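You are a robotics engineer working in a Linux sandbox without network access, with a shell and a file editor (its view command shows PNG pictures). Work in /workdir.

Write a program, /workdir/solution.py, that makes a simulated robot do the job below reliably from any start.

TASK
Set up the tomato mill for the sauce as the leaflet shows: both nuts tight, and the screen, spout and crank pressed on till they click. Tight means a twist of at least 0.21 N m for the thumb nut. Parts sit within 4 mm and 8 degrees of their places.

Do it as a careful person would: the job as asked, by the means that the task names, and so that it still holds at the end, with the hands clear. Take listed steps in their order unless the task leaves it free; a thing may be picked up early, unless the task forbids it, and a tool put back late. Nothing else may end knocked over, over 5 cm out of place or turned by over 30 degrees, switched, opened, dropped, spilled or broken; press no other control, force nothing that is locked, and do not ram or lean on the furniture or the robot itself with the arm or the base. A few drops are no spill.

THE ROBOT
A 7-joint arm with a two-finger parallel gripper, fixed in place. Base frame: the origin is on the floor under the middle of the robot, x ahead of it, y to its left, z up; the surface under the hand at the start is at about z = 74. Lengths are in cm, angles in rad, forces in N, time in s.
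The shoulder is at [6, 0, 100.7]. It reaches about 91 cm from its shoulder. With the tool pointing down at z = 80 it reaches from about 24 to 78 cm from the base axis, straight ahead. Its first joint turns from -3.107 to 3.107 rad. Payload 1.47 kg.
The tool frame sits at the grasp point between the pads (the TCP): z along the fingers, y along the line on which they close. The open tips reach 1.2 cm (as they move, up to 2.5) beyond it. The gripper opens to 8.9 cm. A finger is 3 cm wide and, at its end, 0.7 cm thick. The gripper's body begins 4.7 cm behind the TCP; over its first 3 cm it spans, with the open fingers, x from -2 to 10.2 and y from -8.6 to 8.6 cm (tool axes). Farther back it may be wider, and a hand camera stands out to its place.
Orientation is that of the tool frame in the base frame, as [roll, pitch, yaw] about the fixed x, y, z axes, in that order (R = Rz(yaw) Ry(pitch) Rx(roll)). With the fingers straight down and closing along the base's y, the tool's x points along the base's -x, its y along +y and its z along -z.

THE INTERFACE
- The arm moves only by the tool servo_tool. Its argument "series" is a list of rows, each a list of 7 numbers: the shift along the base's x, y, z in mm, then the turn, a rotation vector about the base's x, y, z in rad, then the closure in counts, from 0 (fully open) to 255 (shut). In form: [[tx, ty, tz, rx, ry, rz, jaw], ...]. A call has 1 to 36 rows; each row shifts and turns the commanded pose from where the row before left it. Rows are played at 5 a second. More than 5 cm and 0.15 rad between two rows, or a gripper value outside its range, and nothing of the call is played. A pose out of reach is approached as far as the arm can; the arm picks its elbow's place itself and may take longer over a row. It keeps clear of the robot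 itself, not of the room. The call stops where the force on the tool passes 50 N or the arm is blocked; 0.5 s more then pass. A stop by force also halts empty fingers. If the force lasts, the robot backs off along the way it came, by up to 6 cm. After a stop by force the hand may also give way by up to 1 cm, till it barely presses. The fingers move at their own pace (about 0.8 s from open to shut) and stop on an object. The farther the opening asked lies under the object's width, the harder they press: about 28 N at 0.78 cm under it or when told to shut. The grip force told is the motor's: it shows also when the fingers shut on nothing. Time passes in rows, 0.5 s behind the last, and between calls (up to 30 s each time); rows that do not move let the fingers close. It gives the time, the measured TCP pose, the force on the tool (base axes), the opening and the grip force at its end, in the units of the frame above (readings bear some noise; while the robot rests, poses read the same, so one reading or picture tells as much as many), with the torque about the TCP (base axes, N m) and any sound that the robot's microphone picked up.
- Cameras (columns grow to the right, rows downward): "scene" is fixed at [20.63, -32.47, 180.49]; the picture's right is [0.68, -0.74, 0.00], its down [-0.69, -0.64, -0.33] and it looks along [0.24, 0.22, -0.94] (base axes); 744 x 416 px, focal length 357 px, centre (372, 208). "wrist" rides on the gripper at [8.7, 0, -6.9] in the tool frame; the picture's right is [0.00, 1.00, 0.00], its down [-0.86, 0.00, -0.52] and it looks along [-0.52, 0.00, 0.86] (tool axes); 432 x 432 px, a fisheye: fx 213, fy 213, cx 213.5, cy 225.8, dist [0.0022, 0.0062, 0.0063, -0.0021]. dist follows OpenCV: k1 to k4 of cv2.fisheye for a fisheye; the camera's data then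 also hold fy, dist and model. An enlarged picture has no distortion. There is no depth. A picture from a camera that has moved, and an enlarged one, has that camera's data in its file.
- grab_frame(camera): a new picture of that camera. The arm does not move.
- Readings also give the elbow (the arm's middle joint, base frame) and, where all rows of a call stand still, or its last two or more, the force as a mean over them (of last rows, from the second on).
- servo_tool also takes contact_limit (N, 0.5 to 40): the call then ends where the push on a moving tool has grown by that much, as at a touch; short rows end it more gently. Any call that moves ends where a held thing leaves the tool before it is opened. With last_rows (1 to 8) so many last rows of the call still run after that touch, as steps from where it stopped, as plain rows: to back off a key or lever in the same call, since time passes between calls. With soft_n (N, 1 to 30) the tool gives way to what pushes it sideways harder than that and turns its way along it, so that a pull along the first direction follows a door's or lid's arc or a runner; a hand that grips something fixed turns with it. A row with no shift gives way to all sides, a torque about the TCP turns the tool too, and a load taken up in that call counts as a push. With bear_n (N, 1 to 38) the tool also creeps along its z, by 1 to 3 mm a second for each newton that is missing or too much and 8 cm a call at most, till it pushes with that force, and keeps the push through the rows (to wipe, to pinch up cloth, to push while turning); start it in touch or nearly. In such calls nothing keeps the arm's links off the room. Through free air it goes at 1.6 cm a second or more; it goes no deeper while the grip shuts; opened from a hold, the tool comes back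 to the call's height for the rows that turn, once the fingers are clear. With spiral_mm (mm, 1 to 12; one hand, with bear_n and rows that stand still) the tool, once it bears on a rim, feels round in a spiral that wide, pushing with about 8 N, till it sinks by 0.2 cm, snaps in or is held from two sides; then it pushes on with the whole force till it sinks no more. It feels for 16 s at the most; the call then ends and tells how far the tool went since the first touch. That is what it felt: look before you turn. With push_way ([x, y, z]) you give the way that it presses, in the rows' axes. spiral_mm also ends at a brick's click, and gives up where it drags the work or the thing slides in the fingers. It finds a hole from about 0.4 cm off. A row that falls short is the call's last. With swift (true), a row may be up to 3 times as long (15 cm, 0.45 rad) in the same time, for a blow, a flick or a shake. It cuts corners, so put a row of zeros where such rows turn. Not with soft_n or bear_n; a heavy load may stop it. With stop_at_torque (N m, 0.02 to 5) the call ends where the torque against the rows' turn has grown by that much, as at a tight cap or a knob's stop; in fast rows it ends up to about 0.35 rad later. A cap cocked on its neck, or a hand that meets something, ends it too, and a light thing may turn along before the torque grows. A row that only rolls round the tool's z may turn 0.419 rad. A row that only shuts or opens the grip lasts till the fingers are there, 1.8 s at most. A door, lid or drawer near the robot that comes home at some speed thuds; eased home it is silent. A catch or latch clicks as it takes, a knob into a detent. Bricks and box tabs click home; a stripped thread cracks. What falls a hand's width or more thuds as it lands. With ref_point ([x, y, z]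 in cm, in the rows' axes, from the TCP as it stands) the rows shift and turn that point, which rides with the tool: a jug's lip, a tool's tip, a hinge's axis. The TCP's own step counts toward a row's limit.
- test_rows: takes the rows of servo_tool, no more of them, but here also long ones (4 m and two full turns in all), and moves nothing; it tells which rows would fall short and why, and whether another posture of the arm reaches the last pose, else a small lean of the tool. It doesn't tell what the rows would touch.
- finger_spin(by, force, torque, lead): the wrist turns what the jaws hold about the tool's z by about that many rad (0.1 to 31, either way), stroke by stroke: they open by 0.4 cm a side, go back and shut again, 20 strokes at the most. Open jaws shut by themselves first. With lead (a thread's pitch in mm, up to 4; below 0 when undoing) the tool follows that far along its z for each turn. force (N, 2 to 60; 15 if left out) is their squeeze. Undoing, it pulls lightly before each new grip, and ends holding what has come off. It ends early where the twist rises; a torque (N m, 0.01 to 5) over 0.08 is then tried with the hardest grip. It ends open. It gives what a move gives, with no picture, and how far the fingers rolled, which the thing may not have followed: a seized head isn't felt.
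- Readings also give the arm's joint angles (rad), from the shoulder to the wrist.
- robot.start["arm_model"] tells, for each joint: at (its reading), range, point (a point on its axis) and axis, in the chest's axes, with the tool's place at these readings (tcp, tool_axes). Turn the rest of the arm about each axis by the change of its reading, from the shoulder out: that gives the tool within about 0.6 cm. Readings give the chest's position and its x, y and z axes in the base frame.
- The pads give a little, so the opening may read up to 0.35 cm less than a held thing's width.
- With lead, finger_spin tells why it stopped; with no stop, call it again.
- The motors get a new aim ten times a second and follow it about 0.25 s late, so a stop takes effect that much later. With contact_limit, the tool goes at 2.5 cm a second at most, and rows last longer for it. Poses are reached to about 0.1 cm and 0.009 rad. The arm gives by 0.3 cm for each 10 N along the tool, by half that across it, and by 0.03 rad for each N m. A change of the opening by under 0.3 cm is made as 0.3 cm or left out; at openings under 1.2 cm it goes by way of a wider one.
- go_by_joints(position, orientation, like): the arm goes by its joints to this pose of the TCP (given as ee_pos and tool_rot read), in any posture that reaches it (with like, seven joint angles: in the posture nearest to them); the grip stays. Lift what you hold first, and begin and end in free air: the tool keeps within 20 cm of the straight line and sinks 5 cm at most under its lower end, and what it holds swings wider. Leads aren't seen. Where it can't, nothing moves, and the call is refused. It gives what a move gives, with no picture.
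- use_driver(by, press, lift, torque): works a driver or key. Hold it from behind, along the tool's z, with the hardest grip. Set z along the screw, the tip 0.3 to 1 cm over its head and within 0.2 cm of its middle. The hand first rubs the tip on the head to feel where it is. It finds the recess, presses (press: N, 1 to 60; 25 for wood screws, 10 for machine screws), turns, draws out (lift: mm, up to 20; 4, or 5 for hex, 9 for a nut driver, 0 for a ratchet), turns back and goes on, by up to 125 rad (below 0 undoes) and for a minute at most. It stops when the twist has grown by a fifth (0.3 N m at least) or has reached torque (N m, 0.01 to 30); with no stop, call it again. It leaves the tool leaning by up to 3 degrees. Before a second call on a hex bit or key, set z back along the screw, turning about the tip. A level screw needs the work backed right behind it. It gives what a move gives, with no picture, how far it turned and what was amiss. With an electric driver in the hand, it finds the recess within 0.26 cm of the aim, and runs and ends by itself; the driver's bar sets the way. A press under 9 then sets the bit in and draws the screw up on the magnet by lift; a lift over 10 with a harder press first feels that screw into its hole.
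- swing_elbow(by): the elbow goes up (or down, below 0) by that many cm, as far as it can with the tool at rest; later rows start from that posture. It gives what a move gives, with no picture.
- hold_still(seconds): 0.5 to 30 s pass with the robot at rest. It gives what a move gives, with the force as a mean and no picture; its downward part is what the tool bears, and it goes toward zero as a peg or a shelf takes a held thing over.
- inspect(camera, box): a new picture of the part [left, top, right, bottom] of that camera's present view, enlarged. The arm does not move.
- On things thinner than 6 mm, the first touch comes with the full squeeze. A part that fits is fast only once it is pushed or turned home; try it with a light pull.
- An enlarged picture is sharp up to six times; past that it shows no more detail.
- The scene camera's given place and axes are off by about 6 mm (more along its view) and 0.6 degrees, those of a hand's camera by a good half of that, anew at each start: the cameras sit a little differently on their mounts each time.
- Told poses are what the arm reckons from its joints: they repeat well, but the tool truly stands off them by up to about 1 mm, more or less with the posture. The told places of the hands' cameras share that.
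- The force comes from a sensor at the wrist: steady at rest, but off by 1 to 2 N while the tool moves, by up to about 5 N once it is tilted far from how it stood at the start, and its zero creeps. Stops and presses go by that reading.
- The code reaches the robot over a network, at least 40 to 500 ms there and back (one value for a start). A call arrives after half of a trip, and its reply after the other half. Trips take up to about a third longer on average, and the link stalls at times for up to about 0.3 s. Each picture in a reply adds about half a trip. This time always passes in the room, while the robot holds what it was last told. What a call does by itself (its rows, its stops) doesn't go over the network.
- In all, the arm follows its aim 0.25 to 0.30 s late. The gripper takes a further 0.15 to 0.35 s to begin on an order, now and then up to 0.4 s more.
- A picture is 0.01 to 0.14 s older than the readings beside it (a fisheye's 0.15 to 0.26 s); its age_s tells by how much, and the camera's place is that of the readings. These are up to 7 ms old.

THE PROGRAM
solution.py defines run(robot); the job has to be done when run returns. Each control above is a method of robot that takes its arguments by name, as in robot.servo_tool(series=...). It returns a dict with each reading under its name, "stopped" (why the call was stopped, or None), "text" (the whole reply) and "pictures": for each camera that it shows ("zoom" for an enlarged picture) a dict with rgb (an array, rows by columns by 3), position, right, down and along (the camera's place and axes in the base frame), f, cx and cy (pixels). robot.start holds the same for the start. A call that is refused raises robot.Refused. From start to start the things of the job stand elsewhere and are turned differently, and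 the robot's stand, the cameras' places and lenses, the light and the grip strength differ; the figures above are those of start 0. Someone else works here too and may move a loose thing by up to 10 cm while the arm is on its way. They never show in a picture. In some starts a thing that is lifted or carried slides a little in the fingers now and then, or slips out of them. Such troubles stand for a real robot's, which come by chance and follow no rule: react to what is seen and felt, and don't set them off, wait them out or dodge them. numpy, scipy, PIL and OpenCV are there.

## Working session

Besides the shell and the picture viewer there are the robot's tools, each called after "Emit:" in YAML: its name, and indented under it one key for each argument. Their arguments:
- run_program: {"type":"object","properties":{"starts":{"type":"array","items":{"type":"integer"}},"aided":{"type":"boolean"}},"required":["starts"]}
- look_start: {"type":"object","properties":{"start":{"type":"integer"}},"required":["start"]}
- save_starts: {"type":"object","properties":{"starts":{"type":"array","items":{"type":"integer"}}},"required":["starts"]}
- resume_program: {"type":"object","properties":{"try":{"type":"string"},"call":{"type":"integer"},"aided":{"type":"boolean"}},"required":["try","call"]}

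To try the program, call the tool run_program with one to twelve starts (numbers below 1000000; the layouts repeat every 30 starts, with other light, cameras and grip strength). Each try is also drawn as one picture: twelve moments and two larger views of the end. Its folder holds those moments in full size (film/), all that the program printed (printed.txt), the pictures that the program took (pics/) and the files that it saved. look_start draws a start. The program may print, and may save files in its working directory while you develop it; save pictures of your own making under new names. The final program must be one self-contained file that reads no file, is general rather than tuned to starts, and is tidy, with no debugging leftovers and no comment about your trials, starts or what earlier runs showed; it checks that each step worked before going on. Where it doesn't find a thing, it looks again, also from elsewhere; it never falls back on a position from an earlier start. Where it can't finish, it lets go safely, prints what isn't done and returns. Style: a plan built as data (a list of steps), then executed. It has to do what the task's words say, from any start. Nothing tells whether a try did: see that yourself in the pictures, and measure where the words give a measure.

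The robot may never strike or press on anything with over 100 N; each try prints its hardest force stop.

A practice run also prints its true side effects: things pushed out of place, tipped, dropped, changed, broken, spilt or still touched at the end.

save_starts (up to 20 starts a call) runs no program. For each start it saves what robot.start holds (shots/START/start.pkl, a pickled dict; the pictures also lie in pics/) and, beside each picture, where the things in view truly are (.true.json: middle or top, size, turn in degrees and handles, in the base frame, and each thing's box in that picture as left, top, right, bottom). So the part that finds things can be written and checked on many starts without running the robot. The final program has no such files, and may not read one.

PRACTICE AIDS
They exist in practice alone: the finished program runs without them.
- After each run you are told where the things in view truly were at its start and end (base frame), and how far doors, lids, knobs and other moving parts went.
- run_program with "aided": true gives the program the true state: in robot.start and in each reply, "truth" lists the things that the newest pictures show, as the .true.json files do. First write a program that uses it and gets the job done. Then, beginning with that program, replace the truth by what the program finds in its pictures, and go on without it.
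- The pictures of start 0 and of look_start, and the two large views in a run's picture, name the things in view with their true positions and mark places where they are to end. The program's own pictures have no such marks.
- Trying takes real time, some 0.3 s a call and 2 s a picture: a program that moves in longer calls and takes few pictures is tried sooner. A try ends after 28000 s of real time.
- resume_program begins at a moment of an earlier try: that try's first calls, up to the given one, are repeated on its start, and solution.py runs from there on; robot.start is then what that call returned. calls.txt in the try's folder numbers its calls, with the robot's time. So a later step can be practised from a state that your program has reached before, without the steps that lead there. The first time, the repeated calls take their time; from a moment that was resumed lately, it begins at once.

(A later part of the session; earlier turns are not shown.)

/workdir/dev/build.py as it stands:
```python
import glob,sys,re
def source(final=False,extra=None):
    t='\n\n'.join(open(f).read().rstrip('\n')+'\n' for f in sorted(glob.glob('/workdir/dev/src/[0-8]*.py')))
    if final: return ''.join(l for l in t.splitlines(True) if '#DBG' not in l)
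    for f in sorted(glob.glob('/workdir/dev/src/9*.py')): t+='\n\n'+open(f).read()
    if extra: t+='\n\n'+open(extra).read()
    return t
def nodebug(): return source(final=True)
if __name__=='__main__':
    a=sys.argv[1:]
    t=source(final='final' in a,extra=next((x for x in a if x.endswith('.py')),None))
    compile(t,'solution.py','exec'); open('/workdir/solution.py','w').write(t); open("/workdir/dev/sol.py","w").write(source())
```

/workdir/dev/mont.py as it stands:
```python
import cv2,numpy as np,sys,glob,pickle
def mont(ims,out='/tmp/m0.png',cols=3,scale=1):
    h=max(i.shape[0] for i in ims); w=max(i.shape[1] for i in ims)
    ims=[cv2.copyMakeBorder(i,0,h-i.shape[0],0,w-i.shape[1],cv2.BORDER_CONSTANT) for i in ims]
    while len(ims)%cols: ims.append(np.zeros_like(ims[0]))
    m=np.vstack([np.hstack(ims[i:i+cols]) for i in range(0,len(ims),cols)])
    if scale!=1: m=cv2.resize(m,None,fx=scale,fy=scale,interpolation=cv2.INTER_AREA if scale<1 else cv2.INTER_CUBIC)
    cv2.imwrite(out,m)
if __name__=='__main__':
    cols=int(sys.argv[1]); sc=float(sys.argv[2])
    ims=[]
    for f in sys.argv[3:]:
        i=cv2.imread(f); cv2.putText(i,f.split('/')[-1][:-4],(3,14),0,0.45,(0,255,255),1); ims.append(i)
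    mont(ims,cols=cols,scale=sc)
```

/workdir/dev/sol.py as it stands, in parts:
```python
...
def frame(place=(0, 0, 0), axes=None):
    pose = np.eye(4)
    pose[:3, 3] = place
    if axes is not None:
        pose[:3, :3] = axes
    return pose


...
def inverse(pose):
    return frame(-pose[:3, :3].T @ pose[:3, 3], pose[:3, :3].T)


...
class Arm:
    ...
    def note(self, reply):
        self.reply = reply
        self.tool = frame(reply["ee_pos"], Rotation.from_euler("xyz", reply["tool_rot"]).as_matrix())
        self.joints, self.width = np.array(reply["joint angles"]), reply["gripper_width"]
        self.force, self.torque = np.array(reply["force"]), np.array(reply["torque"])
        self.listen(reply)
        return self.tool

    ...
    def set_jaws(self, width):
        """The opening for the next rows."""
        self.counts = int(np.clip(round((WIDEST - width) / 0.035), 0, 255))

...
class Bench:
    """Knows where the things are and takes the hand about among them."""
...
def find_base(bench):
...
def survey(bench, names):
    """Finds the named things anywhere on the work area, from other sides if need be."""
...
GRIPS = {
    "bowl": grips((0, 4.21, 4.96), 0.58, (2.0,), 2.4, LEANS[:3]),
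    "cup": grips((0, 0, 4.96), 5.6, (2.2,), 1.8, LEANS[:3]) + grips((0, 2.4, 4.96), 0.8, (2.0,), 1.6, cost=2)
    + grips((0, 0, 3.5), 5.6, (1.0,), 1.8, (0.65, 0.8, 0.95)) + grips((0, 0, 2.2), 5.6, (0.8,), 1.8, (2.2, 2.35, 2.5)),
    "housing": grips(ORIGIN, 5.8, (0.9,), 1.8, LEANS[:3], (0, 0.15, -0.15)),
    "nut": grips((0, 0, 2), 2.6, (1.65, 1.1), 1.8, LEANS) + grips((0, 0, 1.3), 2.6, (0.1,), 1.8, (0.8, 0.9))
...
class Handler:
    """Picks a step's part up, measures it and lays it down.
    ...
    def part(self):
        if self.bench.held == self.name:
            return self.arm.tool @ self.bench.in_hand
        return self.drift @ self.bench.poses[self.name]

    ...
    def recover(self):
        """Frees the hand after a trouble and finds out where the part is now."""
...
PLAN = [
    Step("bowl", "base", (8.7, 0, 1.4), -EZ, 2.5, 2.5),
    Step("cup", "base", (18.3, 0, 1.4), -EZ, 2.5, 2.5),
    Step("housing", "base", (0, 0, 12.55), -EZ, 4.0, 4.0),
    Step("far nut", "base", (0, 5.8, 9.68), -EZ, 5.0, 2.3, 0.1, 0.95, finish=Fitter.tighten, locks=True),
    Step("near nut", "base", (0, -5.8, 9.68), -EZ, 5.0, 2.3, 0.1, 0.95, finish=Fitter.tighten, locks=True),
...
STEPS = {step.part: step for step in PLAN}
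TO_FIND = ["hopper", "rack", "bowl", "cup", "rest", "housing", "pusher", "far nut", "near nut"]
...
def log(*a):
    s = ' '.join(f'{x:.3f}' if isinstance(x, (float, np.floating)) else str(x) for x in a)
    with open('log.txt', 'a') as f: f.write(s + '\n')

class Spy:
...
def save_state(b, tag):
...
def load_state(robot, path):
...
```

Emit:
run_program:
  starts: [67,68,70,71,73,75,76,80,81,62,112,108]

```text
start 67: the program ran to its end; ended at 1247 s after 490 calls; force stops 0; side effects: none; picture: runs/046_start67/film.png
truly, at the start (base frame, cm): mill housing middle [22.5, 62.9, 78.3], turned -41.0 degrees; mill worm middle [77.1, 33.7, 79.0], turned 20.0 degrees; spacer bush middle [8.2, 43.8, 77.0], turned -59.0 degrees; hopper middle [69.0, 10.7, 77.7], turned -5.0 degrees; tomato pusher middle [29.5, 24.7, 79.4], turned -67.0 degrees; pulp bowl middle [51.6, 14.3, 76.5], turned 5.0 degrees; skin cup middle [38.3, 30.4, 76.5], turned -154.0 degrees; thumb nut middle [31.2, 34.2, 75.0], turned 100.0 degrees; thumb nut middle [9.9, 66.6, 75.0], turned -140.0 degrees; cone screen middle [68.5, 29.1, 79.1], turned 121.0 degrees; skin spout middle [78.6, 22.6, 79.0], turned 136.0 degrees; mill crank middle [2.3, 50.0, 77.1], turned 44.0 degrees
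truly, at the end (base frame, cm): mill housing middle [38.0, 46.4, 87.4], turned 64.0 degrees; mill worm middle [40.5, 45.0, 86.5], turned 57.0 degrees; hopper middle [69.0, 10.7, 77.7], turned -5.0 degrees; tomato pusher middle [29.5, 24.7, 79.4], turned -67.0 degrees; pulp bowl middle [46.6, 41.6, 77.9], turned 34.0 degrees; skin cup middle [55.0, 36.8, 77.9], turned 161.0 degrees; thumb nut middle [41.9, 50.9, 84.7], turned 49.0 degrees; thumb nut middle [36.1, 40.8, 84.7], turned 8.0 degrees; cone screen middle [61.4, 32.9, 79.8], turned 107.0 degrees; skin spout middle [78.6, 22.7, 79.0], turned 71.0 degrees; mill crank middle [2.3, 50.0, 77.1], turned 44.0 degrees; drying rack middle [75.1, 29.6, 76.3], turned -33.0 degrees; leaflet middle [59.0, 69.0, 87.3], turned -29.0 degrees
screen: the arm was stopped on its way: the held thing left the tool; the commanded pose is now the measured one
screen: no grip on the screen is in reach
screen: no grip on the screen is in reach
screen: no grip on the screen is in reach
screen: no grip on the screen is in reach
screen: no grip on the screen is in reach
screen: no grip on the screen is in reach
Stopped: the screen could not be fitted. Not done: screen, spout, bush, crank, hopper, pusher.

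start 68: the program ran to its end; ended at 1103 s after 551 calls; force stops 0; side effects: none; picture: runs/046_start68/film.png
truly, at the start (base frame, cm): mill housing middle [24.4, 60.9, 78.3], turned 5.0 degrees; mill worm middle [75.7, 32.4, 79.0], turned 23.0 degrees; spacer bush middle [5.9, 43.6, 77.0], turned -74.0 degrees; hopper middle [69.0, 9.7, 77.7], turned -30.0 degrees; tomato pusher middle [30.2, 34.1, 79.4], turned -94.0 degrees; pulp bowl middle [53.5, 21.4, 76.5], turned -36.0 degrees; skin cup middle [39.4, 24.4, 76.5], turned -178.0 degrees; thumb nut middle [42.1, 17.6, 75.0], turned -25.0 degrees; thumb nut middle [36.6, 32.6, 75.0], turned 59.0 degrees; cone screen middle [67.3, 27.4, 79.1], turned 124.0 degrees; skin spout middle [77.7, 21.4, 79.0], turned 139.0 degrees; mill crank middle [1.9, 51.2, 77.1], turned 29.0 degrees
truly, at the end (base frame, cm): mill housing middle [38.1, 46.4, 87.4], turned 56.0 degrees; spacer bush middle [32.9, 49.4, 86.5], turned 43.0 degrees; hopper middle [39.1, 45.9, 94.0], turned 15.0 degrees; tomato pusher middle [39.2, 46.0, 95.1], turned -124.0 degrees; pulp bowl middle [46.6, 41.5, 77.9], turned -20.0 degrees; skin cup middle [55.0, 36.8, 77.9], turned 137.0 degrees; thumb nut middle [36.1, 40.8, 84.7], turned 178.0 degrees; thumb nut middle [41.9, 50.9, 84.7], turned 71.0 degrees; cone screen middle [46.9, 41.4, 86.6], turned -121.0 degrees; skin spout middle [53.1, 37.9, 86.6], turned -120.0 degrees; mill crank middle [28.7, 51.8, 83.1], turned 11.0 degrees; crank rest middle [2.9, 49.0, 75.2], turned -61.0 degrees; leaflet middle [58.4, 69.8, 87.3], turned -33.0 degrees
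The mill is set up.

start 70: the program ran to its end; ended at 1073 s after 540 calls; force stops 0; side effects: none; picture: runs/046_start70/film.png
truly, at the start (base frame, cm): mill housing middle [61.8, 32.5, 78.3], turned -58.0 degrees; mill worm middle [71.5, -30.1, 79.0], turned -21.0 degrees; spacer bush middle [39.3, 19.9, 77.0], turned -112.0 degrees; hopper middle [48.6, -42.0, 77.7], turned -75.0 degrees; tomato pusher middle [33.9, -4.7, 79.4], turned -130.0 degrees; pulp bowl middle [42.4, -25.2, 76.5], turned 138.0 degrees; skin cup middle [47.2, -15.6, 76.5], turned 135.0 degrees; thumb nut middle [39.9, -10.2, 75.0], turned 99.0 degrees; thumb nut middle [36.2, -15.2, 75.0], turned 43.0 degrees; cone screen middle [62.0, -28.0, 79.1], turned 80.0 degrees; skin spout middle [65.4, -39.4, 79.0], turned 95.0 degrees; mill crank middle [40.7, 28.4, 77.1], turned -9.0 degrees; crank rest middle [40.3, 26.0, 75.2], turned -99.0 degrees
truly, at the end (base frame, cm): mill housing middle [52.7, 5.9, 87.4], turned 4.0 degrees; mill worm middle [53.5, 3.0, 86.5], turned 12.0 degrees; spacer bush middle [51.1, 11.5, 86.5], turned -148.0 degrees; hopper middle [53.0, 4.8, 94.0], turned -30.0 degrees; tomato pusher middle [53.1, 4.8, 95.1], turned -115.0 degrees; pulp bowl middle [55.3, -3.5, 77.9], turned 168.0 degrees; skin cup middle [57.9, -12.8, 77.9], turned 106.0 degrees; thumb nut middle [58.5, 6.4, 84.7], turned 106.0 degrees; thumb nut middle [47.3, 3.3, 84.7], turned -97.0 degrees; cone screen middle [55.4, -3.9, 86.6], turned 16.0 degrees; skin spout middle [57.2, -10.7, 86.6], turned -165.0 degrees; mill crank middle [49.8, 16.3, 83.2], turned -144.0 degrees; crank rest middle [40.3, 26.0, 75.2], turned -99.0 degrees; leaflet middle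 [82.7, 6.9, 87.3], turned -83.0 degrees
The mill is set up.

start 71: the program ran to its end; ended at 1159 s after 583 calls; force stops 0; side effects: none; picture: runs/046_start71/film.png
truly, at the start (base frame, cm): mill housing middle [18.7, 62.0, 78.3], turned -19.0 degrees; mill worm middle [75.7, 32.4, 79.0], turned 23.0 degrees; spacer bush middle [19.3, 44.7, 77.0], turned -25.0 degrees; hopper middle [68.4, 9.8, 77.7], turned -23.0 degrees; tomato pusher middle [38.9, 28.2, 79.4], turned -145.0 degrees; pulp bowl middle [51.8, 18.8, 76.5], turned -20.0 degrees; skin cup middle [28.9, 35.6, 76.5], turned -179.0 degrees; thumb nut middle [49.3, 29.3, 75.0], turned -141.0 degrees; thumb nut middle [31.2, 60.3, 75.0], turned -12.0 degrees; cone screen middle [67.3, 27.4, 79.1], turned 124.0 degrees; skin spout middle [77.7, 21.4, 79.0], turned 139.0 degrees; mill crank middle [10.9, 46.6, 77.1], turned 78.0 degrees; crank rest middle [13.2, 46.0, 75.2], turned -12.0 degrees
truly, at the end (base frame, cm): mill housing middle [38.1, 46.4, 87.4], turned 64.0 degrees; mill worm middle [40.6, 45.0, 86.5], turned 58.0 degrees; spacer bush middle [32.9, 49.3, 86.5], turned -19.0 degrees; hopper middle [39.1, 45.9, 94.0], turned 22.0 degrees; tomato pusher middle [39.1, 45.9, 95.1], turned -131.0 degrees; pulp bowl middle [46.6, 41.6, 77.9], turned 10.0 degrees; skin cup middle [55.0, 36.8, 77.9], turned 122.0 degrees; thumb nut middle [41.9, 50.9, 84.7], turned -145.0 degrees; thumb nut middle [36.1, 40.8, 84.7], turned 168.0 degrees; cone screen middle [46.8, 41.4, 86.6], turned -120.0 degrees; skin spout middle [53.0, 37.9, 86.6], turned -120.0 degrees; mill crank middle [28.6, 51.8, 83.1], turned 24.0 degrees; crank rest middle [13.2, 46.0, 75.2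], turned -12.0 degrees; leaflet middle [58.6, 69.6, 87.3], turned -30.0 degrees
screen: the screen has slipped out of the fingers
The mill is set up.

start 73: the program ran to its end; ended at 1037 s after 552 calls; force stops 0; side effects: none; picture: runs/046_start73/film.png
truly, at the start (base frame, cm): mill housing middle [57.9, 39.2, 78.3], turned -64.0 degrees; mill worm middle [77.7, -23.7, 79.0], turned -29.0 degrees; spacer bush middle [38.7, 29.2, 77.0], turned -87.0 degrees; hopper middle [55.7, -34.9, 77.7], turned -75.0 degrees; tomato pusher middle [45.2, 13.1, 79.4], turned -169.0 degrees; pulp bowl middle [49.7, -14.5, 76.5], turned -63.0 degrees; skin cup middle [44.1, 1.7, 76.5], turned -60.0 degrees; thumb nut middle [59.7, 23.1, 75.0], turned -100.0 degrees; thumb nut middle [46.6, 24.5, 75.0], turned -162.0 degrees; cone screen middle [68.6, -20.3, 79.1], turned 72.0 degrees; skin spout middle [70.4, -32.1, 79.0], turned 87.0 degrees; mill crank middle [36.5, 37.5, 77.1], turned 15.0 degrees; crank rest middle [37.0, 35.2, 75.2], turned -75.0 degrees
truly, at the end (base frame, cm): mill housing middle [59.7, 12.9, 87.4], turned 12.0 degrees; mill worm middle [60.5, 10.2, 86.5], turned 13.0 degrees; spacer bush middle [58.1, 18.6, 86.5], turned -143.0 degrees; hopper middle [60.0, 11.8, 94.0], turned -30.0 degrees; tomato pusher middle [60.1, 11.9, 95.1], turned 161.0 degrees; pulp bowl middle [62.3, 3.6, 77.9], turned -34.0 degrees; skin cup middle [64.9, -5.8, 77.9], turned -105.0 degrees; thumb nut middle [54.4, 10.4, 84.7], turned 61.0 degrees; thumb nut middle [65.6, 13.4, 84.7], turned 176.0 degrees; cone screen middle [62.4, 3.2, 86.6], turned 16.0 degrees; skin spout middle [64.3, -3.6, 86.6], turned -165.0 degrees;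 mill crank middle [56.8, 23.5, 83.1], turned -126.0 degrees; crank rest middle [37.0, 35.2, 75.2], turned -75.0 degrees
The mill is set up.

start 75: the program ran to its end; ended at 1205 s after 554 calls; force stops 0; side effects: none; picture: runs/046_start75/film.png
truly, at the start (base frame, cm): mill housing middle [11.8, 55.4, 78.3], turned -3.0 degrees; mill worm middle [71.1, 33.0, 79.0], turned 19.0 degrees; spacer bush middle [3.5, 44.9, 77.0], turned -62.0 degrees; hopper middle [62.9, 9.0, 77.7], turned -27.0 degrees; tomato pusher middle [22.3, 28.2, 79.4], turned 49.0 degrees; pulp bowl middle [44.6, 18.5, 76.5], turned -76.0 degrees; skin cup middle [32.7, 31.0, 76.5], turned 71.0 degrees; thumb nut middle [21.1, 36.6, 75.0], turned -147.0 degrees; thumb nut middle [14.9, 35.8, 75.0], turned 21.0 degrees; cone screen middle [62.4, 28.5, 79.1], turned 120.0 degrees; skin spout middle [72.3, 21.9, 79.0], turned 135.0 degrees; mill crank middle [-2.1, 51.5, 77.1], turned 40.0 degrees; crank rest middle [-0.6, 49.7, 75.2], turned -50.0 degrees
truly, at the end (base frame, cm): mill housing middle [33.2, 46.4, 87.4], turned 46.0 degrees; mill worm middle [35.7, 45.0, 86.5], turned 58.0 degrees; spacer bush middle [28.1, 49.3, 86.5], turned -64.0 degrees; hopper middle [34.2, 45.9, 94.0], turned 18.0 degrees; tomato pusher middle [34.2, 45.9, 95.1], turned 49.0 degrees; pulp bowl middle [41.5, 41.5, 77.9], turned -62.0 degrees; skin cup middle [49.9, 36.7, 77.9], turned 26.0 degrees; thumb nut middle [36.9, 50.9, 84.7], turned -168.0 degrees; thumb nut middle [31.1, 40.8, 84.7], turned -174.0 degrees; cone screen middle [42.0, 41.4, 86.6], turned 62.0 degrees; skin spout middle [48.1, 37.9, 86.6], turned -120.0 degrees; mill crank middle [23.7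, 51.8, 83.1], turned 18.0 degrees; crank rest middle [-0.6, 49.7, 75.2], turned -50.0 degrees
The mill is set up.

start 76: the program ran to its end; ended at 1074 s after 551 calls; force stops 0; side effects: none; picture: runs/046_start76/film.png
truly, at the start (base frame, cm): mill housing middle [51.3, 28.9, 78.3], turned -72.0 degrees; mill worm middle [70.4, -31.3, 79.0], turned -19.0 degrees; spacer bush middle [31.8, 26.6, 77.0], turned -92.0 degrees; hopper middle [47.1, -43.7, 77.7], turned 48.0 degrees; tomato pusher middle [59.4, 19.5, 79.4], turned -138.0 degrees; pulp bowl middle [43.1, -20.6, 76.5], turned -179.0 degrees; skin cup middle [42.7, -4.5, 76.5], turned -50.0 degrees; thumb nut middle [37.7, 11.0, 75.0], turned -76.0 degrees; thumb nut middle [35.7, -11.3, 75.0], turned 116.0 degrees; cone screen middle [60.8, -29.5, 79.1], turned 82.0 degrees; skin spout middle [64.6, -40.9, 79.0], turned 97.0 degrees; mill crank middle [30.3, 35.1, 77.1], turned 10.0 degrees; drying rack middle [66.3, -33.3, 76.3], turned -71.0 degrees
truly, at the end (base frame, cm): mill housing middle [52.7, 5.9, 87.4], turned 14.0 degrees; mill worm middle [53.5, 3.1, 86.5], turned -162.0 degrees; spacer bush middle [51.2, 11.6, 86.5], turned -7.0 degrees; hopper middle [53.0, 4.8, 94.0], turned 109.0 degrees; tomato pusher middle [53.1, 4.8, 95.1], turned -152.0 degrees; pulp bowl middle [55.3, -3.6, 77.9], turned -163.0 degrees; skin cup middle [57.8, -12.8, 77.9], turned -95.0 degrees; thumb nut middle [47.3, 3.3, 84.7], turned 93.0 degrees; thumb nut middle [58.5, 6.4, 84.7], turned 123.0 degrees; cone screen middle [55.3, -3.9, 86.6], turned 15.0 degrees; skin spout middle [57.2, -10.7, 86.6], turned -165.0 degrees; mill crank middle [49.9, 16.4, 83.1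], turned -119.0 degrees; crank rest middle [30.7, 32.7, 75.2], turned -80.0 degrees
The mill is set up.

start 80: the program ran to its end; ended at 1163 s after 552 calls; force stops 0; side effects: none; picture: runs/046_start80/film.png
truly, at the start (base frame, cm): mill housing middle [23.0, 67.9, 78.3], turned -9.0 degrees; mill worm middle [75.9, 39.8, 79.0], turned 29.0 degrees; spacer bush middle [8.6, 47.2, 77.0], turned -76.0 degrees; hopper middle [70.1, 16.4, 77.7], turned 1.0 degrees; tomato pusher middle [34.5, 38.1, 79.4], turned 22.0 degrees; pulp bowl middle [53.3, 24.1, 76.5], turned -40.0 degrees; skin cup middle [42.8, 36.0, 76.5], turned -99.0 degrees; thumb nut middle [28.7, 30.8, 75.0], turned 110.0 degrees; thumb nut middle [33.1, 70.0, 75.0], turned 173.0 degrees; cone screen middle [68.2, 33.9, 79.1], turned 130.0 degrees; skin spout middle [79.2, 29.2, 79.0], turned 145.0 degrees; mill crank middle [4.8, 55.0, 77.1], turned 27.0 degrees; crank rest middle [5.8, 52.8, 75.2], turned -63.0 degrees
truly, at the end (base frame, cm): mill housing middle [38.2, 51.4, 87.4], turned 45.0 degrees; mill worm middle [40.7, 50.0, 86.5], turned 58.0 degrees; spacer bush middle [33.0, 54.3, 86.5], turned -45.0 degrees; hopper middle [39.1, 50.9, 94.0], turned 30.0 degrees; tomato pusher middle [39.1, 51.0, 95.1], turned 82.0 degrees; pulp bowl middle [46.6, 46.6, 77.9], turned -23.0 degrees; skin cup middle [55.0, 41.8, 77.9], turned -144.0 degrees; thumb nut middle [41.9, 55.9, 84.7], turned 84.0 degrees; thumb nut middle [36.1, 45.8, 84.7], turned 169.0 degrees; cone screen middle [46.9, 46.4, 86.6], turned 61.0 degrees; skin spout middle [53.1, 42.9, 86.6], turned -120.0 degrees; mill crank middle [28.6, 56.7, 83.1], turned 25.0 degrees; crank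 rest middle [5.8, 52.8, 75.2], turned -63.0 degrees
The mill is set up.

start 81: the program ran to its end; ended at 1150 s after 580 calls; force stops 0; side effects: none; picture: runs/046_start81/film.png
truly, at the start (base frame, cm): mill housing middle [59.1, 39.0, 78.3], turned -65.0 degrees; mill worm middle [77.8, -22.6, 79.0], turned -24.0 degrees; spacer bush middle [38.5, 29.6, 77.0], turned -84.0 degrees; hopper middle [55.1, -35.8, 77.7], turned -67.0 degrees; tomato pusher middle [41.0, 13.9, 79.4], turned 19.0 degrees; pulp bowl middle [48.4, -18.4, 76.5], turned -52.0 degrees; skin cup middle [49.2, 4.4, 76.5], turned 100.0 degrees; thumb nut middle [41.6, 22.1, 75.0], turned 140.0 degrees; thumb nut middle [54.4, -9.1, 75.0], turned 22.0 degrees; cone screen middle [68.4, -20.0, 79.1], turned 77.0 degrees; skin spout middle [71.2, -31.6, 79.0], turned 92.0 degrees; mill crank middle [35.9, 37.8, 77.1], turned 18.0 degrees; crank rest middle [36.6, 35.5, 75.2], turned -72.0 degrees
truly, at the end (base frame, cm): mill housing middle [59.7, 12.9, 87.4], turned 9.0 degrees; mill worm middle [60.5, 10.0, 86.5], turned 13.0 degrees; spacer bush middle [58.1, 18.6, 86.5], turned -132.0 degrees; hopper middle [60.0, 11.8, 94.0], turned -21.0 degrees; tomato pusher middle [60.1, 11.8, 95.1], turned 4.0 degrees; pulp bowl middle [62.3, 3.5, 77.9], turned -22.0 degrees; skin cup middle [64.9, -5.8, 77.9], turned 56.0 degrees; thumb nut middle [54.4, 10.4, 84.7], turned -54.0 degrees; thumb nut middle [65.6, 13.4, 84.7], turned 48.0 degrees; cone screen middle [62.4, 3.2, 86.6], turned 16.0 degrees; skin spout middle [64.3, -3.7, 86.6], turned -165.0 degrees; mill crank middle [56.9, 23.4, 83.1], turned -151.0 degrees; crank rest middle [36.6, 35.5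, 75.2], turned -72.0 degrees; leaflet middle [90.7, 15.6, 87.3], turned -77.0 degrees
bowl: the bowl is not where it was
The mill is set up.

start 62: the program ran to its end; ended at 1126 s after 577 calls; force stops 0; side effects: none; picture: runs/046_start62/film.png
truly, at the start (base frame, cm): mill housing middle [51.8, 40.6, 78.3], turned -60.0 degrees; mill worm middle [71.2, -22.7, 79.0], turned -20.0 degrees; spacer bush middle [33.1, 26.2, 77.0], turned -89.0 degrees; hopper middle [47.3, -33.3, 77.7], turned -67.0 degrees; tomato pusher middle [57.6, 24.8, 79.4], turned -46.0 degrees; pulp bowl middle [42.4, -14.9, 76.5], turned -82.0 degrees; skin cup middle [38.9, 15.4, 76.5], turned -167.0 degrees; thumb nut middle [46.3, -2.7, 75.0], turned -150.0 degrees; thumb nut middle [29.6, 16.4, 75.0], turned 72.0 degrees; cone screen middle [61.6, -20.7, 79.1], turned 81.0 degrees; skin spout middle [65.2, -32.1, 79.0], turned 96.0 degrees; mill crank middle [31.1, 34.6, 77.1], turned 14.0 degrees
truly, at the end (base frame, cm): mill housing middle [52.7, 13.0, 87.4], turned 57.0 degrees; mill worm middle [53.5, 10.2, 86.5], turned -162.0 degrees; spacer bush middle [51.2, 18.7, 86.5], turned -19.0 degrees; hopper middle [53.1, 11.9, 94.0], turned -7.0 degrees; tomato pusher middle [53.1, 11.9, 95.1], turned -61.0 degrees; pulp bowl middle [55.3, 3.6, 77.9], turned -38.0 degrees; skin cup middle [57.8, -5.8, 77.9], turned 118.0 degrees; thumb nut middle [47.3, 10.4, 84.7], turned 41.0 degrees; thumb nut middle [58.5, 13.4, 84.7], turned 52.0 degrees; cone screen middle [55.3, 3.2, 86.6], turned 16.0 degrees; skin spout middle [57.2, -3.6, 86.6], turned -166.0 degrees; mill crank middle [49.9, 23.5, 83.1], turned -108.0 degrees; crank rest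 middle [31.6, 32.3, 75.2], turned -76.0 degrees; leaflet middle [83.6, 12.4, 87.3], turned -76.0 degrees
bowl: the bowl is not where it was
The mill is set up.

start 112: the program ran to its end; ended at 1305 s after 552 calls; force stops 0; side effects: none; picture: runs/046_start112/film.png
truly, at the start (base frame, cm): mill housing middle [55.0, 33.1, 78.3], turned -55.0 degrees; mill worm middle [69.3, -23.5, 79.0], turned -22.0 degrees; spacer bush middle [28.7, 31.1, 77.0], turned -106.0 degrees; hopper middle [47.6, -34.9, 77.7], turned -78.0 degrees; tomato pusher middle [42.7, 8.6, 79.4], turned -94.0 degrees; pulp bowl middle [43.5, -15.3, 76.5], turned 137.0 degrees; skin cup middle [37.0, -3.7, 76.5], turned -151.0 degrees; thumb nut middle [38.8, 14.2, 75.0], turned 98.0 degrees; thumb nut middle [41.7, 19.0, 75.0], turned -76.0 degrees; cone screen middle [59.9, -21.1, 79.1], turned 79.0 degrees; skin spout middle [63.0, -32.7, 79.0], turned 94.0 degrees; mill crank middle [29.3, 39.7, 77.1], turned -3.0 degrees; cooking grate middle [56.0, -54.1, 75.3], turned -65.0 degrees
truly, at the end (base frame, cm): mill housing middle [52.7, 12.9, 87.4], turned -157.0 degrees; mill worm middle [53.5, 10.1, 86.5], turned -162.0 degrees; spacer bush middle [51.2, 18.6, 86.5], turned -4.0 degrees; hopper middle [53.1, 11.8, 94.0], turned -33.0 degrees; tomato pusher middle [53.2, 11.8, 95.1], turned 71.0 degrees; pulp bowl middle [55.3, 3.5, 77.9], turned 167.0 degrees; skin cup middle [57.8, -5.8, 77.9], turned -180.0 degrees; thumb nut middle [58.5, 13.4, 84.7], turned -47.0 degrees; thumb nut middle [47.3, 10.4, 84.7], turned 84.0 degrees; cone screen middle [55.4, 3.2, 86.6], turned 16.0 degrees; skin spout middle [57.3, -3.7, 86.6], turned 16.0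 degrees; mill crank middle [49.9, 23.5, 83.1], turned -35.0 degrees; crank rest middle [29.1, 37.3, 75.2], turned -93.0 degrees
The mill is set up.

start 108: the program ran to its end; ended at 1134 s after 593 calls; force stops 0; side effects: none; picture: runs/046_start108/film.png
truly, at the start (base frame, cm): mill housing middle [47.3, 52.4, 78.3], turned -37.0 degrees; mill worm middle [77.4, 2.0, 79.0], turned -10.0 degrees; spacer bush middle [36.5, 58.8, 77.0], turned -57.0 degrees; hopper middle [48.4, -11.7, 77.7], turned -67.0 degrees; tomato pusher middle [39.1, 23.7, 79.4], turned 110.0 degrees; pulp bowl middle [42.2, 6.4, 76.5], turned -68.0 degrees; skin cup middle [35.6, 33.2, 76.5], turned -126.0 degrees; thumb nut middle [34.5, 19.5, 75.0], turned 155.0 degrees; thumb nut middle [53.6, 45.2, 75.0], turned -169.0 degrees; cone screen middle [67.6, 2.3, 79.1], turned 91.0 degrees; skin spout middle [73.2, -8.4, 79.0], turned 106.0 degrees; mill crank middle [30.4, 64.9, 77.1], turned 45.0 degrees; crank rest middle [32.1, 63.2, 75.2], turned -45.0 degrees
truly, at the end (base frame, cm): mill housing middle [52.7, 34.2, 87.4], turned 82.0 degrees; spacer bush middle [51.1, 40.0, 86.5], turned -144.0 degrees; hopper middle [53.1, 33.2, 94.0], turned -22.0 degrees; tomato pusher middle [53.2, 33.2, 95.1], turned 141.0 degrees; pulp bowl middle [55.2, 24.8, 77.9], turned -51.0 degrees; skin cup middle [57.8, 15.5, 77.9], turned -96.0 degrees; thumb nut middle [58.5, 34.7, 84.7], turned -179.0 degrees; thumb nut middle [47.3, 31.6, 84.7], turned -82.0 degrees; cone screen middle [55.4, 24.5, 86.6], turned 17.0 degrees; skin spout middle [57.3, 17.7, 86.6], turned -166.0 degrees; mill crank middle [49.8, 44.5, 83.1], turned -116.0 degrees;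 crank rest middle [32.1, 63.2, 75.2], turned -45.0 degrees
The mill is set up.
```

View /workdir/runs/046_start67/film.png

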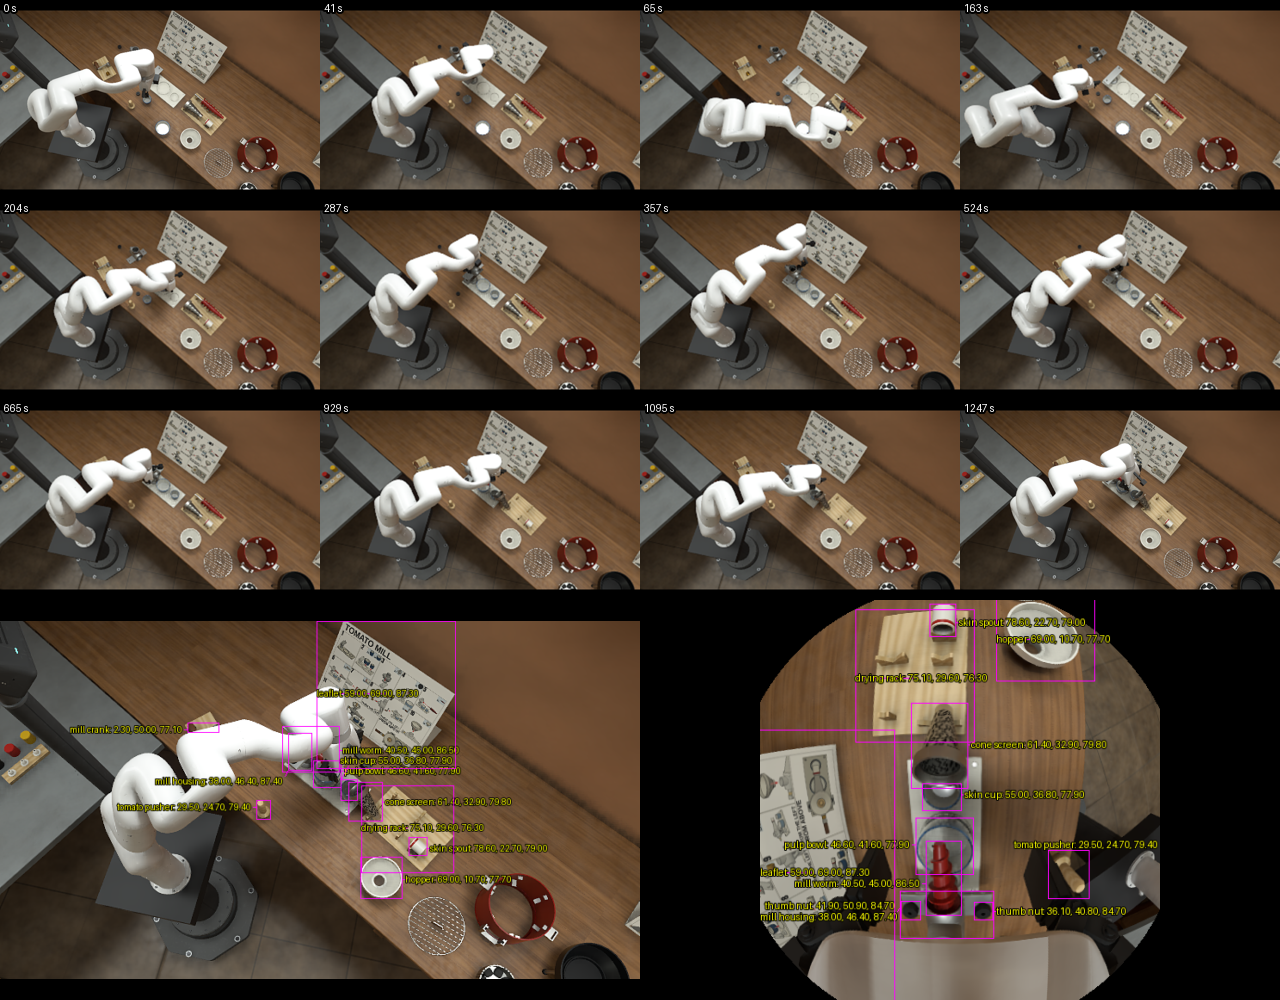

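```bash
cd /workdir/runs/046_start67; ls . film; ls pics | tail -30 | tr '\n' ' '; grep -n "left the tool" calls.txt | cut -c1-300; tail -5 calls.txt | cut -c1-200
```

```text
.:
calls.txt
film
film.png
pics
printed.txt
solution.py

film:
00_0s.png
01_41s.png
02_65s.png
03_163s.png
04_204s.png
05_287s.png
06_357s.png
07_524s.png
08_665s.png
09_929s.png
10_1095s.png
11_1247s.png
479_zoom.json 479_zoom.png 482_zoom.json 482_zoom.png 486_zoom.json 486_zoom.png 494_zoom.json 494_zoom.png 497_zoom.json 497_zoom.png 500_zoom.json 500_zoom.png 503_zoom.json 503_zoom.png 512_zoom.json 512_zoom.png 515_zoom.json 515_zoom.png 518_zoom.json 518_zoom.png 521_zoom.json 521_zoom.png 529_zoom.json 529_zoom.png 532_zoom.json 532_zoom.png 536_zoom.json 536_zoom.png 539_zoom.json 539_zoom.png 486 1229.9 s go_by_joints
487 1231.3 s hold_still
488 1231.7 s inspect
489 1243.4 s servo_tool
490 1246.9 s servo_tool
```

```bash
cd /workdir/runs/046_start67; python3 ../../dev/mont.py 4 0.75 pics/529_zoom.png pics/532_zoom.png pics/536_zoom.png pics/539_zoom.png; cat pics/539_zoom.json | head -c 600; echo; sed -n '385,490p' calls.txt | awk '{printf "%s:%s:%s ", $1,$2,substr($4,1,5)}'; echo; cat ../../dev/dry.py
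```

```text
{"position": [59.67, 31.2, 101.18], "right": [-0.5112, -0.8595, -0.0014], "down": [-0.8232, 0.4892, 0.2881], "along": [-0.247, 0.1484, -0.9576], "f": 790.7, "cx": 262.5, "cy": 215.1, "age_s": 0.191}
385:987.7:hold_ 386:988.8:servo 387:990.5:servo 388:991.9:servo 389:993.0:servo 390:997.1:go_by 391:998.5:hold_ 392:998.9:inspe 393:1003.2:go_by 394:1004.6:hold_ 395:1005.0:inspe 396:1010.2:go_by 397:1011.6:hold_ 398:1012.1:inspe 399:1016.5:go_by 400:1017.9:hold_ 401:1018.4:inspe 402:1030.2:hold_ 403:1031.3:servo 404:1033.3:servo 405:1034.8:servo 406:1035.9:servo 407:1040.0:go_by 408:1041.5:hold_ 409:1041.9:inspe 410:1046.1:go_by 411:1047.5:hold_ 412:1047.9:inspe 413:1053.2:go_by 414:1054.7:hold_ 415:1055.1:inspe 416:1059.6:go_by 417:1061.0:hold_ 418:1061.4:inspe 419:1066.2:go_by 420:1067.7:hold_ 421:1068.0:inspe 422:1072.3:go_by 423:1073.8:hold_ 424:1074.2:inspe 425:1077.6:go_by 426:1080.2:go_by 427:1081.6:hold_ 428:1082.0:inspe 429:1086.5:go_by 430:1087.9:hold_ 431:1088.3:inspe 432:1093.3:go_by 433:1094.7:hold_ 434:1095.1:inspe 435:1099.6:go_by 436:1101.0:hold_ 437:1101.4:inspe 438:1113.9:hold_ 439:1115.0:servo 440:1117.1:servo 441:1118.6:servo 442:1119.8:servo 443:1123.9:go_by 444:1125.3:hold_ 445:1125.7:inspe 446:1130.0:go_by 447:1131.4:hold_ 448:1131.8:inspe 449:1137.1:go_by 450:1138.5:hold_ 451:1138.9:inspe 452:1143.4:go_by 453:1144.8:hold_ 454:1145.2:inspe 455:1157.4:hold_ 456:1158.5:servo 457:1160.2:servo 458:1161.7:servo 459:1162.9:servo 460:1167.0:go_by 461:1168.5:hold_ 462:1168.9:inspe 463:1173.1:go_by 464:1174.5:hold_ 465:1174.9:inspe 466:1180.2:go_by 467:1181.7:hold_ 468:1182.1:inspe 469:1186.6:go_by 470:1188.0:hold_ 471:1188.4:inspe 472:1201.0:hold_ 473:1202.1:servo 474:1203.8:servo 475:1205.1:servo 476:1206.3:servo 477:1210.4:go_by 478:1211.8:hold_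 479:1212.2:inspe 480:1216.5:go_by 481:1217.9:hold_ 482:1218.3:inspe 483:1223.6:go_by 484:1225.0:hold_ 485:1225.4:inspe 486:1229.9:go_by 487:1231.3:hold_ 488:1231.7:inspe 489:1243.4:servo 490:1246.9:servo 
exec(open('/workdir/dev/sol.py').read())
log=lambda *a:None
truth_log=log
class Fake:
    class Refused(Exception): pass
    def __init__(s,k):
        s.start=pickle.load(open(f'/workdir/shots/{k}/start.pkl','rb')); s.ch=Chain(s.start); s.ch.low=s.ch.low-.1; s.ch.high=s.ch.high+.1; s.q=np.array(s.start['joint angles']); s.T=s.ch.forward(s.q)[0]; s.w=8.88; s.obj=0; s.notes=[]; s.n=0
        s.T=frame(s.start['ee_pos'],Rotation.from_euler('xyz',s.start['tool_rot']).as_matrix())
    def rep(s): return {'ee_pos':s.T[:3,3].copy(),'tool_rot':Rotation.from_matrix(s.T[:3,:3]).as_euler('xyz'),'joint angles':s.q,'gripper_width':s.w,'force':[0,0,0],'torque':[0,0,0],'text':'','stopped':None}
    def servo_tool(s,series,**k):
        for r in series: s.T=frame(s.T[:3,3]+np.array(r[:3])/10,turn(r[3:6])@s.T[:3,:3]); s.w=max(WIDEST-.035*r[6],s.obj,0)
        q=s.ch.solve(s.T,s.q)
        if q is None: s.notes.append('unreach')
        else:
            if abs(q[6]-s.q[6])>3: s.notes.append('j7wrap')
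            s.q=q
        return s.rep()
    def go_by_joints(s,position,orientation,like):
        s.T=frame(position,Rotation.from_euler('xyz',orientation).as_matrix()); s.q=np.array(like); return s.rep()
    def hold_still(s,seconds): return s.rep()
def patch_(cls):
    def deco(f):
        old=getattr(cls,f.__name__); setattr(cls,f.__name__,lambda s,*a,**k: f(s,old,*a,**k))
    return deco
INFO={}
@patch_(Handler)
def spot(s,old): pass
@patch_(Handler)
def measure_held(s,old): return 0
@patch_(Handler)
def take(s,old,g,st):
    INFO['pick']=f'lean {lean_of(st.path[-1]):.2f} c{st.cost:.1f}'; s.arm.robot.obj=0; s.arm.robot.grab=g.width; old(s,g,st)
@patch_(Arm)
def jaws(s,old,w):
    s.robot.obj=getattr(s.robot,'grab',0) if w==0 else 0
    if w==0: s.robot.grab=0
    old(s,w)
@patch_(Handler)
def lay_down(s,old,suits):
    old(s,suits); s.arm.robot.notes.append(f"parked {s.name} {carry(inverse(s.bench.poses['base']),s.bench.poses[s.name][:3,3])[:2].round()}")
@patch_(Handler)
def placing(s,old,*a):
    s.st=old(s,*a); return s.st
@patch_(Fitter)
def measure_mill(s,old): pass
@patch_(Fitter)
def slide(s,old,d,f): return old(s,max(d,0),f)
@patch_(Fitter)
def press(s,old,f):
    if f>10: s.arm.clicks+=[True]
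@patch_(Fitter)
def pinch_on(s,old): old(s); s.arm.clicks+=[True]
@patch_(Fitter)
def draw_tight(s,old,m): return True
@patch_(Fitter)
def check(s,old): s.bench.open_up(s.arm.width)
STEPS['crank'].finish=Fitter.pinch_on
Arm.strokes=lambda s,*a: False
Q0=np.array([.3,-.3,0,1.9,0,1.4,0])
def dry(k,poses,steps=range(12)):
    b=Bench(Fake(k)); b.poses=dict(poses); out=[]
    for i,step in enumerate(PLAN):
        if i not in steps: b.poses[step.part]=b.poses[step.parent]@frame(step.seat); b.mill.add(step.part); b.moved.add(step.part); continue
        f=Fitter(b,step); t=time.time(); DBGROUTE.clear(); b.arm.robot.notes=[]; INFO['pick']='c0'
        try:
            f.attempt(); err=''; place=f.st
            if EXTRA and step.way[0]:
                if step.part=='crank': f.take_off(); b.poses['crank']=f.seat; b.mill.add('crank')
                elif step.part!='worm': b.poses[step.part]=shifted(f.seat,-.5*f.way); step.finish(f)
        except Trouble as e:
            err=str(e); b.held=None; b.arm.swing(b.arm.chain.forward(Q0)[0],Q0); b.arm.robot.obj=0; b.poses[step.part]=b.poses[step.parent]@frame(step.seat); b.mill.add(step.part); place=None
        least=min([r[0] for r in DBGROUTE]+[3]); dt=time.time()-t
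        if err or b.arm.robot.notes or least<1 or dt>12 or max(place.cost,float(INFO['pick'].split('c')[1]))>(5.5 if i==9 else 2.5):
            out.append(f"{step.part}: {err} {INFO['pick']} place {place and round(place.cost,1)} way {least:.1f} {set(b.arm.robot.notes) or ''} {dt:.0f}s")
    return out
EXTRA='EXTRA' in os.environ
if __name__=='__main__':
    L=pickle.load(open('layouts.pkl','rb'))
    for k in eval(sys.argv[1]):
        t=time.time(); o=dry(k,L[k]); print(k,f'{time.time()-t:.0f}s',' | '.join(o),flush=True)
```

View /tmp/m0.png

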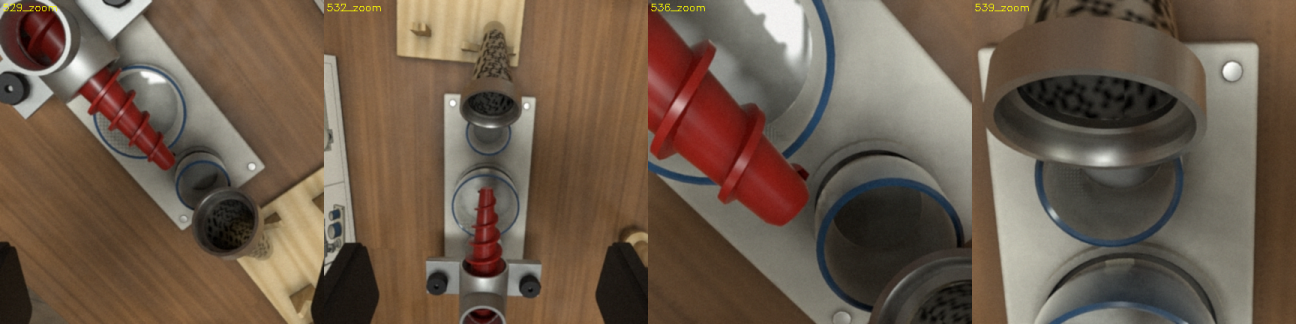

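```bash
cd /workdir/dev; cat > /tmp/xs.py <<'E'
def run(robot):
    robot = Spy(robot); b = Bench(robot); find_base(b); survey(b, TO_FIND); save_state(b, 0)
E
python3 build.py /tmp/xs.py; sed -n '318,362p' ../runs/046_start67/calls.txt | awk '{printf "%s:%s:%s ", $1,$2,substr($4,1,5)}'
```

```text
318:843.9:servo 319:845.6:servo 320:846.0:inspe 321:846.8:inspe 322:850.0:servo 323:852.5:go_by 324:856.8:servo 325:864.5:servo 326:865.7:servo 327:866.8:servo 328:867.9:servo 329:869.3:servo 330:870.4:servo 331:872.3:servo 332:873.9:servo 333:876.0:servo 334:876.4:inspe 335:877.2:inspe 336:879.7:servo 337:881.2:go_by 338:882.6:hold_ 339:883.0:inspe 340:886.2:servo 341:886.7:inspe 342:888.5:servo 343:891.4:servo 344:893.6:servo 345:897.0:servo 346:899.0:go_by 347:900.4:hold_ 348:902.1:servo 349:904.1:servo 350:905.6:servo 351:907.5:servo 352:911.5:go_by 353:912.9:hold_ 354:913.3:inspe 355:917.5:go_by 356:919.0:hold_ 357:919.4:inspe 358:923.1:go_by 359:924.5:hold_ 360:924.9:grab_ 361:929.4:go_by 362:930.8:hold_ 
```

Emit:
run_program:
  starts: [67]
  aided: true

```text
start 67: the program ran to its end; ended at 177 s after 64 calls; force stops 0; side effects: none; picture: runs/047_start67/film.png
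truly, at the start (base frame, cm): mill housing middle [22.5, 62.9, 78.3], turned -41.0 degrees; mill worm middle [77.1, 33.7, 79.0], turned 20.0 degrees; spacer bush middle [8.2, 43.8, 77.0], turned -59.0 degrees; hopper middle [69.0, 10.7, 77.7], turned -5.0 degrees; tomato pusher middle [29.5, 24.7, 79.4], turned -67.0 degrees; pulp bowl middle [51.6, 14.3, 76.5], turned 5.0 degrees; skin cup middle [38.3, 30.4, 76.5], turned -154.0 degrees; thumb nut middle [31.2, 34.2, 75.0], turned 100.0 degrees; thumb nut middle [9.9, 66.6, 75.0], turned -140.0 degrees; cone screen middle [68.5, 29.1, 79.1], turned 121.0 degrees; skin spout middle [78.6, 22.6, 79.0], turned 136.0 degrees; mill crank middle [2.3, 50.0, 77.1], turned 44.0 degrees
truly, at the end (base frame, cm): mill housing middle [22.5, 62.9, 78.3], turned -41.0 degrees; mill worm middle [77.1, 33.7, 79.0], turned 20.0 degrees; spacer bush middle [8.2, 43.8, 77.0], turned -59.0 degrees; hopper middle [69.0, 10.7, 77.7], turned -5.0 degrees; tomato pusher middle [29.5, 24.7, 79.4], turned -67.0 degrees; pulp bowl middle [51.6, 14.3, 76.5], turned 5.0 degrees; skin cup middle [38.3, 30.4, 76.5], turned -154.0 degrees; thumb nut middle [31.2, 34.2, 75.0], turned 100.0 degrees; thumb nut middle [9.9, 66.6, 75.0], turned -140.0 degrees; cone screen middle [68.5, 29.1, 79.1], turned 121.0 degrees; skin spout middle [78.6, 22.6, 79.0], turned 136.0 degrees; mill crank middle [2.3, 50.0, 77.1], turned 44.0 degrees; crank rest middle [3.9, 48.3, 75.2], turned -46.0 degrees
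```

```bash
cd /workdir/dev; cat > /tmp/xs.py <<'E'
def run(robot):
    b = load_state(robot, '/workdir/runs/047_start67/state_0.pkl'); b.arm.aim = b.arm.note(robot.start).copy(); b.arm.set_jaws(0); b.arm.robot.n = 347
    rest = b.poses['screen']
    for step in PLAN[:6]:
        b.poses[step.part] = b.poses[step.parent] @ frame(step.seat); b.mill.add(step.part); b.moved.add(step.part)
    b.moved.add('screen'); b.held, b.held_width, b.in_hand = 'screen', 6.8, inverse(GRIPS['screen'][0].tool)
    save_state(b, 't347')
    h = Handler(b, STEPS['screen']); log('place', h.part[:3, 3], rest[:3, 3]); h.recover(); log('FOUND', b.poses['screen'].round(2).tolist(), b.mill, h.left, h.astray)
    save_state(b, 'found')
E
python3 build.py /tmp/xs.py
```

```text
(no output)
```

Emit:
resume_program:
  try: "046_start67"
  call: 347

```text
start 67: the program crashed; ended at 1193 s after 113 calls; force stops 0; side effects: none; picture: runs/048_start67/film.png
truly, at the start (base frame, cm): mill housing middle [22.5, 62.9, 78.3], turned -41.0 degrees; mill worm middle [77.1, 33.7, 79.0], turned 20.0 degrees; spacer bush middle [8.2, 43.8, 77.0], turned -59.0 degrees; hopper middle [69.0, 10.7, 77.7], turned -5.0 degrees; tomato pusher middle [29.5, 24.7, 79.4], turned -67.0 degrees; pulp bowl middle [51.6, 14.3, 76.5], turned 5.0 degrees; skin cup middle [38.3, 30.4, 76.5], turned -154.0 degrees; thumb nut middle [31.2, 34.2, 75.0], turned 100.0 degrees; thumb nut middle [9.9, 66.6, 75.0], turned -140.0 degrees; cone screen middle [68.5, 29.1, 79.1], turned 121.0 degrees; skin spout middle [78.6, 22.6, 79.0], turned 136.0 degrees; mill crank middle [2.3, 50.0, 77.1], turned 44.0 degrees
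truly, at the end (base frame, cm): mill housing middle [38.0, 46.4, 87.4], turned 64.0 degrees; mill worm middle [40.5, 45.0, 86.5], turned 57.0 degrees; hopper middle [69.0, 10.7, 77.7], turned -5.0 degrees; tomato pusher middle [29.5, 24.7, 79.4], turned -67.0 degrees; pulp bowl middle [46.6, 41.6, 77.9], turned 34.0 degrees; skin cup middle [55.0, 36.8, 77.9], turned 161.0 degrees; thumb nut middle [41.9, 50.9, 84.7], turned 49.0 degrees; thumb nut middle [36.1, 40.8, 84.7], turned 8.0 degrees; cone screen middle [61.4, 32.9, 79.8], turned 107.0 degrees; skin spout middle [78.6, 22.7, 79.0], turned 71.0 degrees; leaflet middle [59.0, 69.0, 87.3], turned -29.0 degrees
Traceback (most recent call last):
  File "solution.py", line 2150, in run
    h = Handler(b, STEPS['screen']); log('place', h.part[:3, 3], rest[:3, 3]); h.recover(); log('FOUND', b.poses['screen'].round(2).tolist(), b.mill, h.left, h.astray)
                                                                               ~~~~~~~~~^^
  File "solution.py", line 1599, in recover
    self.find(place)
    ~~~~~~~~~^^^^^^^
  File "solution.py", line 1605, in find
    look_again(bench, self.name, place, line if self.step.parent in bench.mill else ())
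    ~~~~~~~~~~^^^^^^^^^^^^^^^^^^^^^^^^^^^^^^^^^^^^^^^^^^^^^^^^^^^^^^^^^^^^^^^^^^^^^^^^^
  File "solution.py", line 1199, in look_again
    survey(bench, [name])
    ~~~~~~^^^^^^^^^^^^^^^
  File "solution.py", line 1178, in survey
    raise Hopeless("not found: " + ", ".join(names))
<run_path>.Hopeless: not found: screen
```

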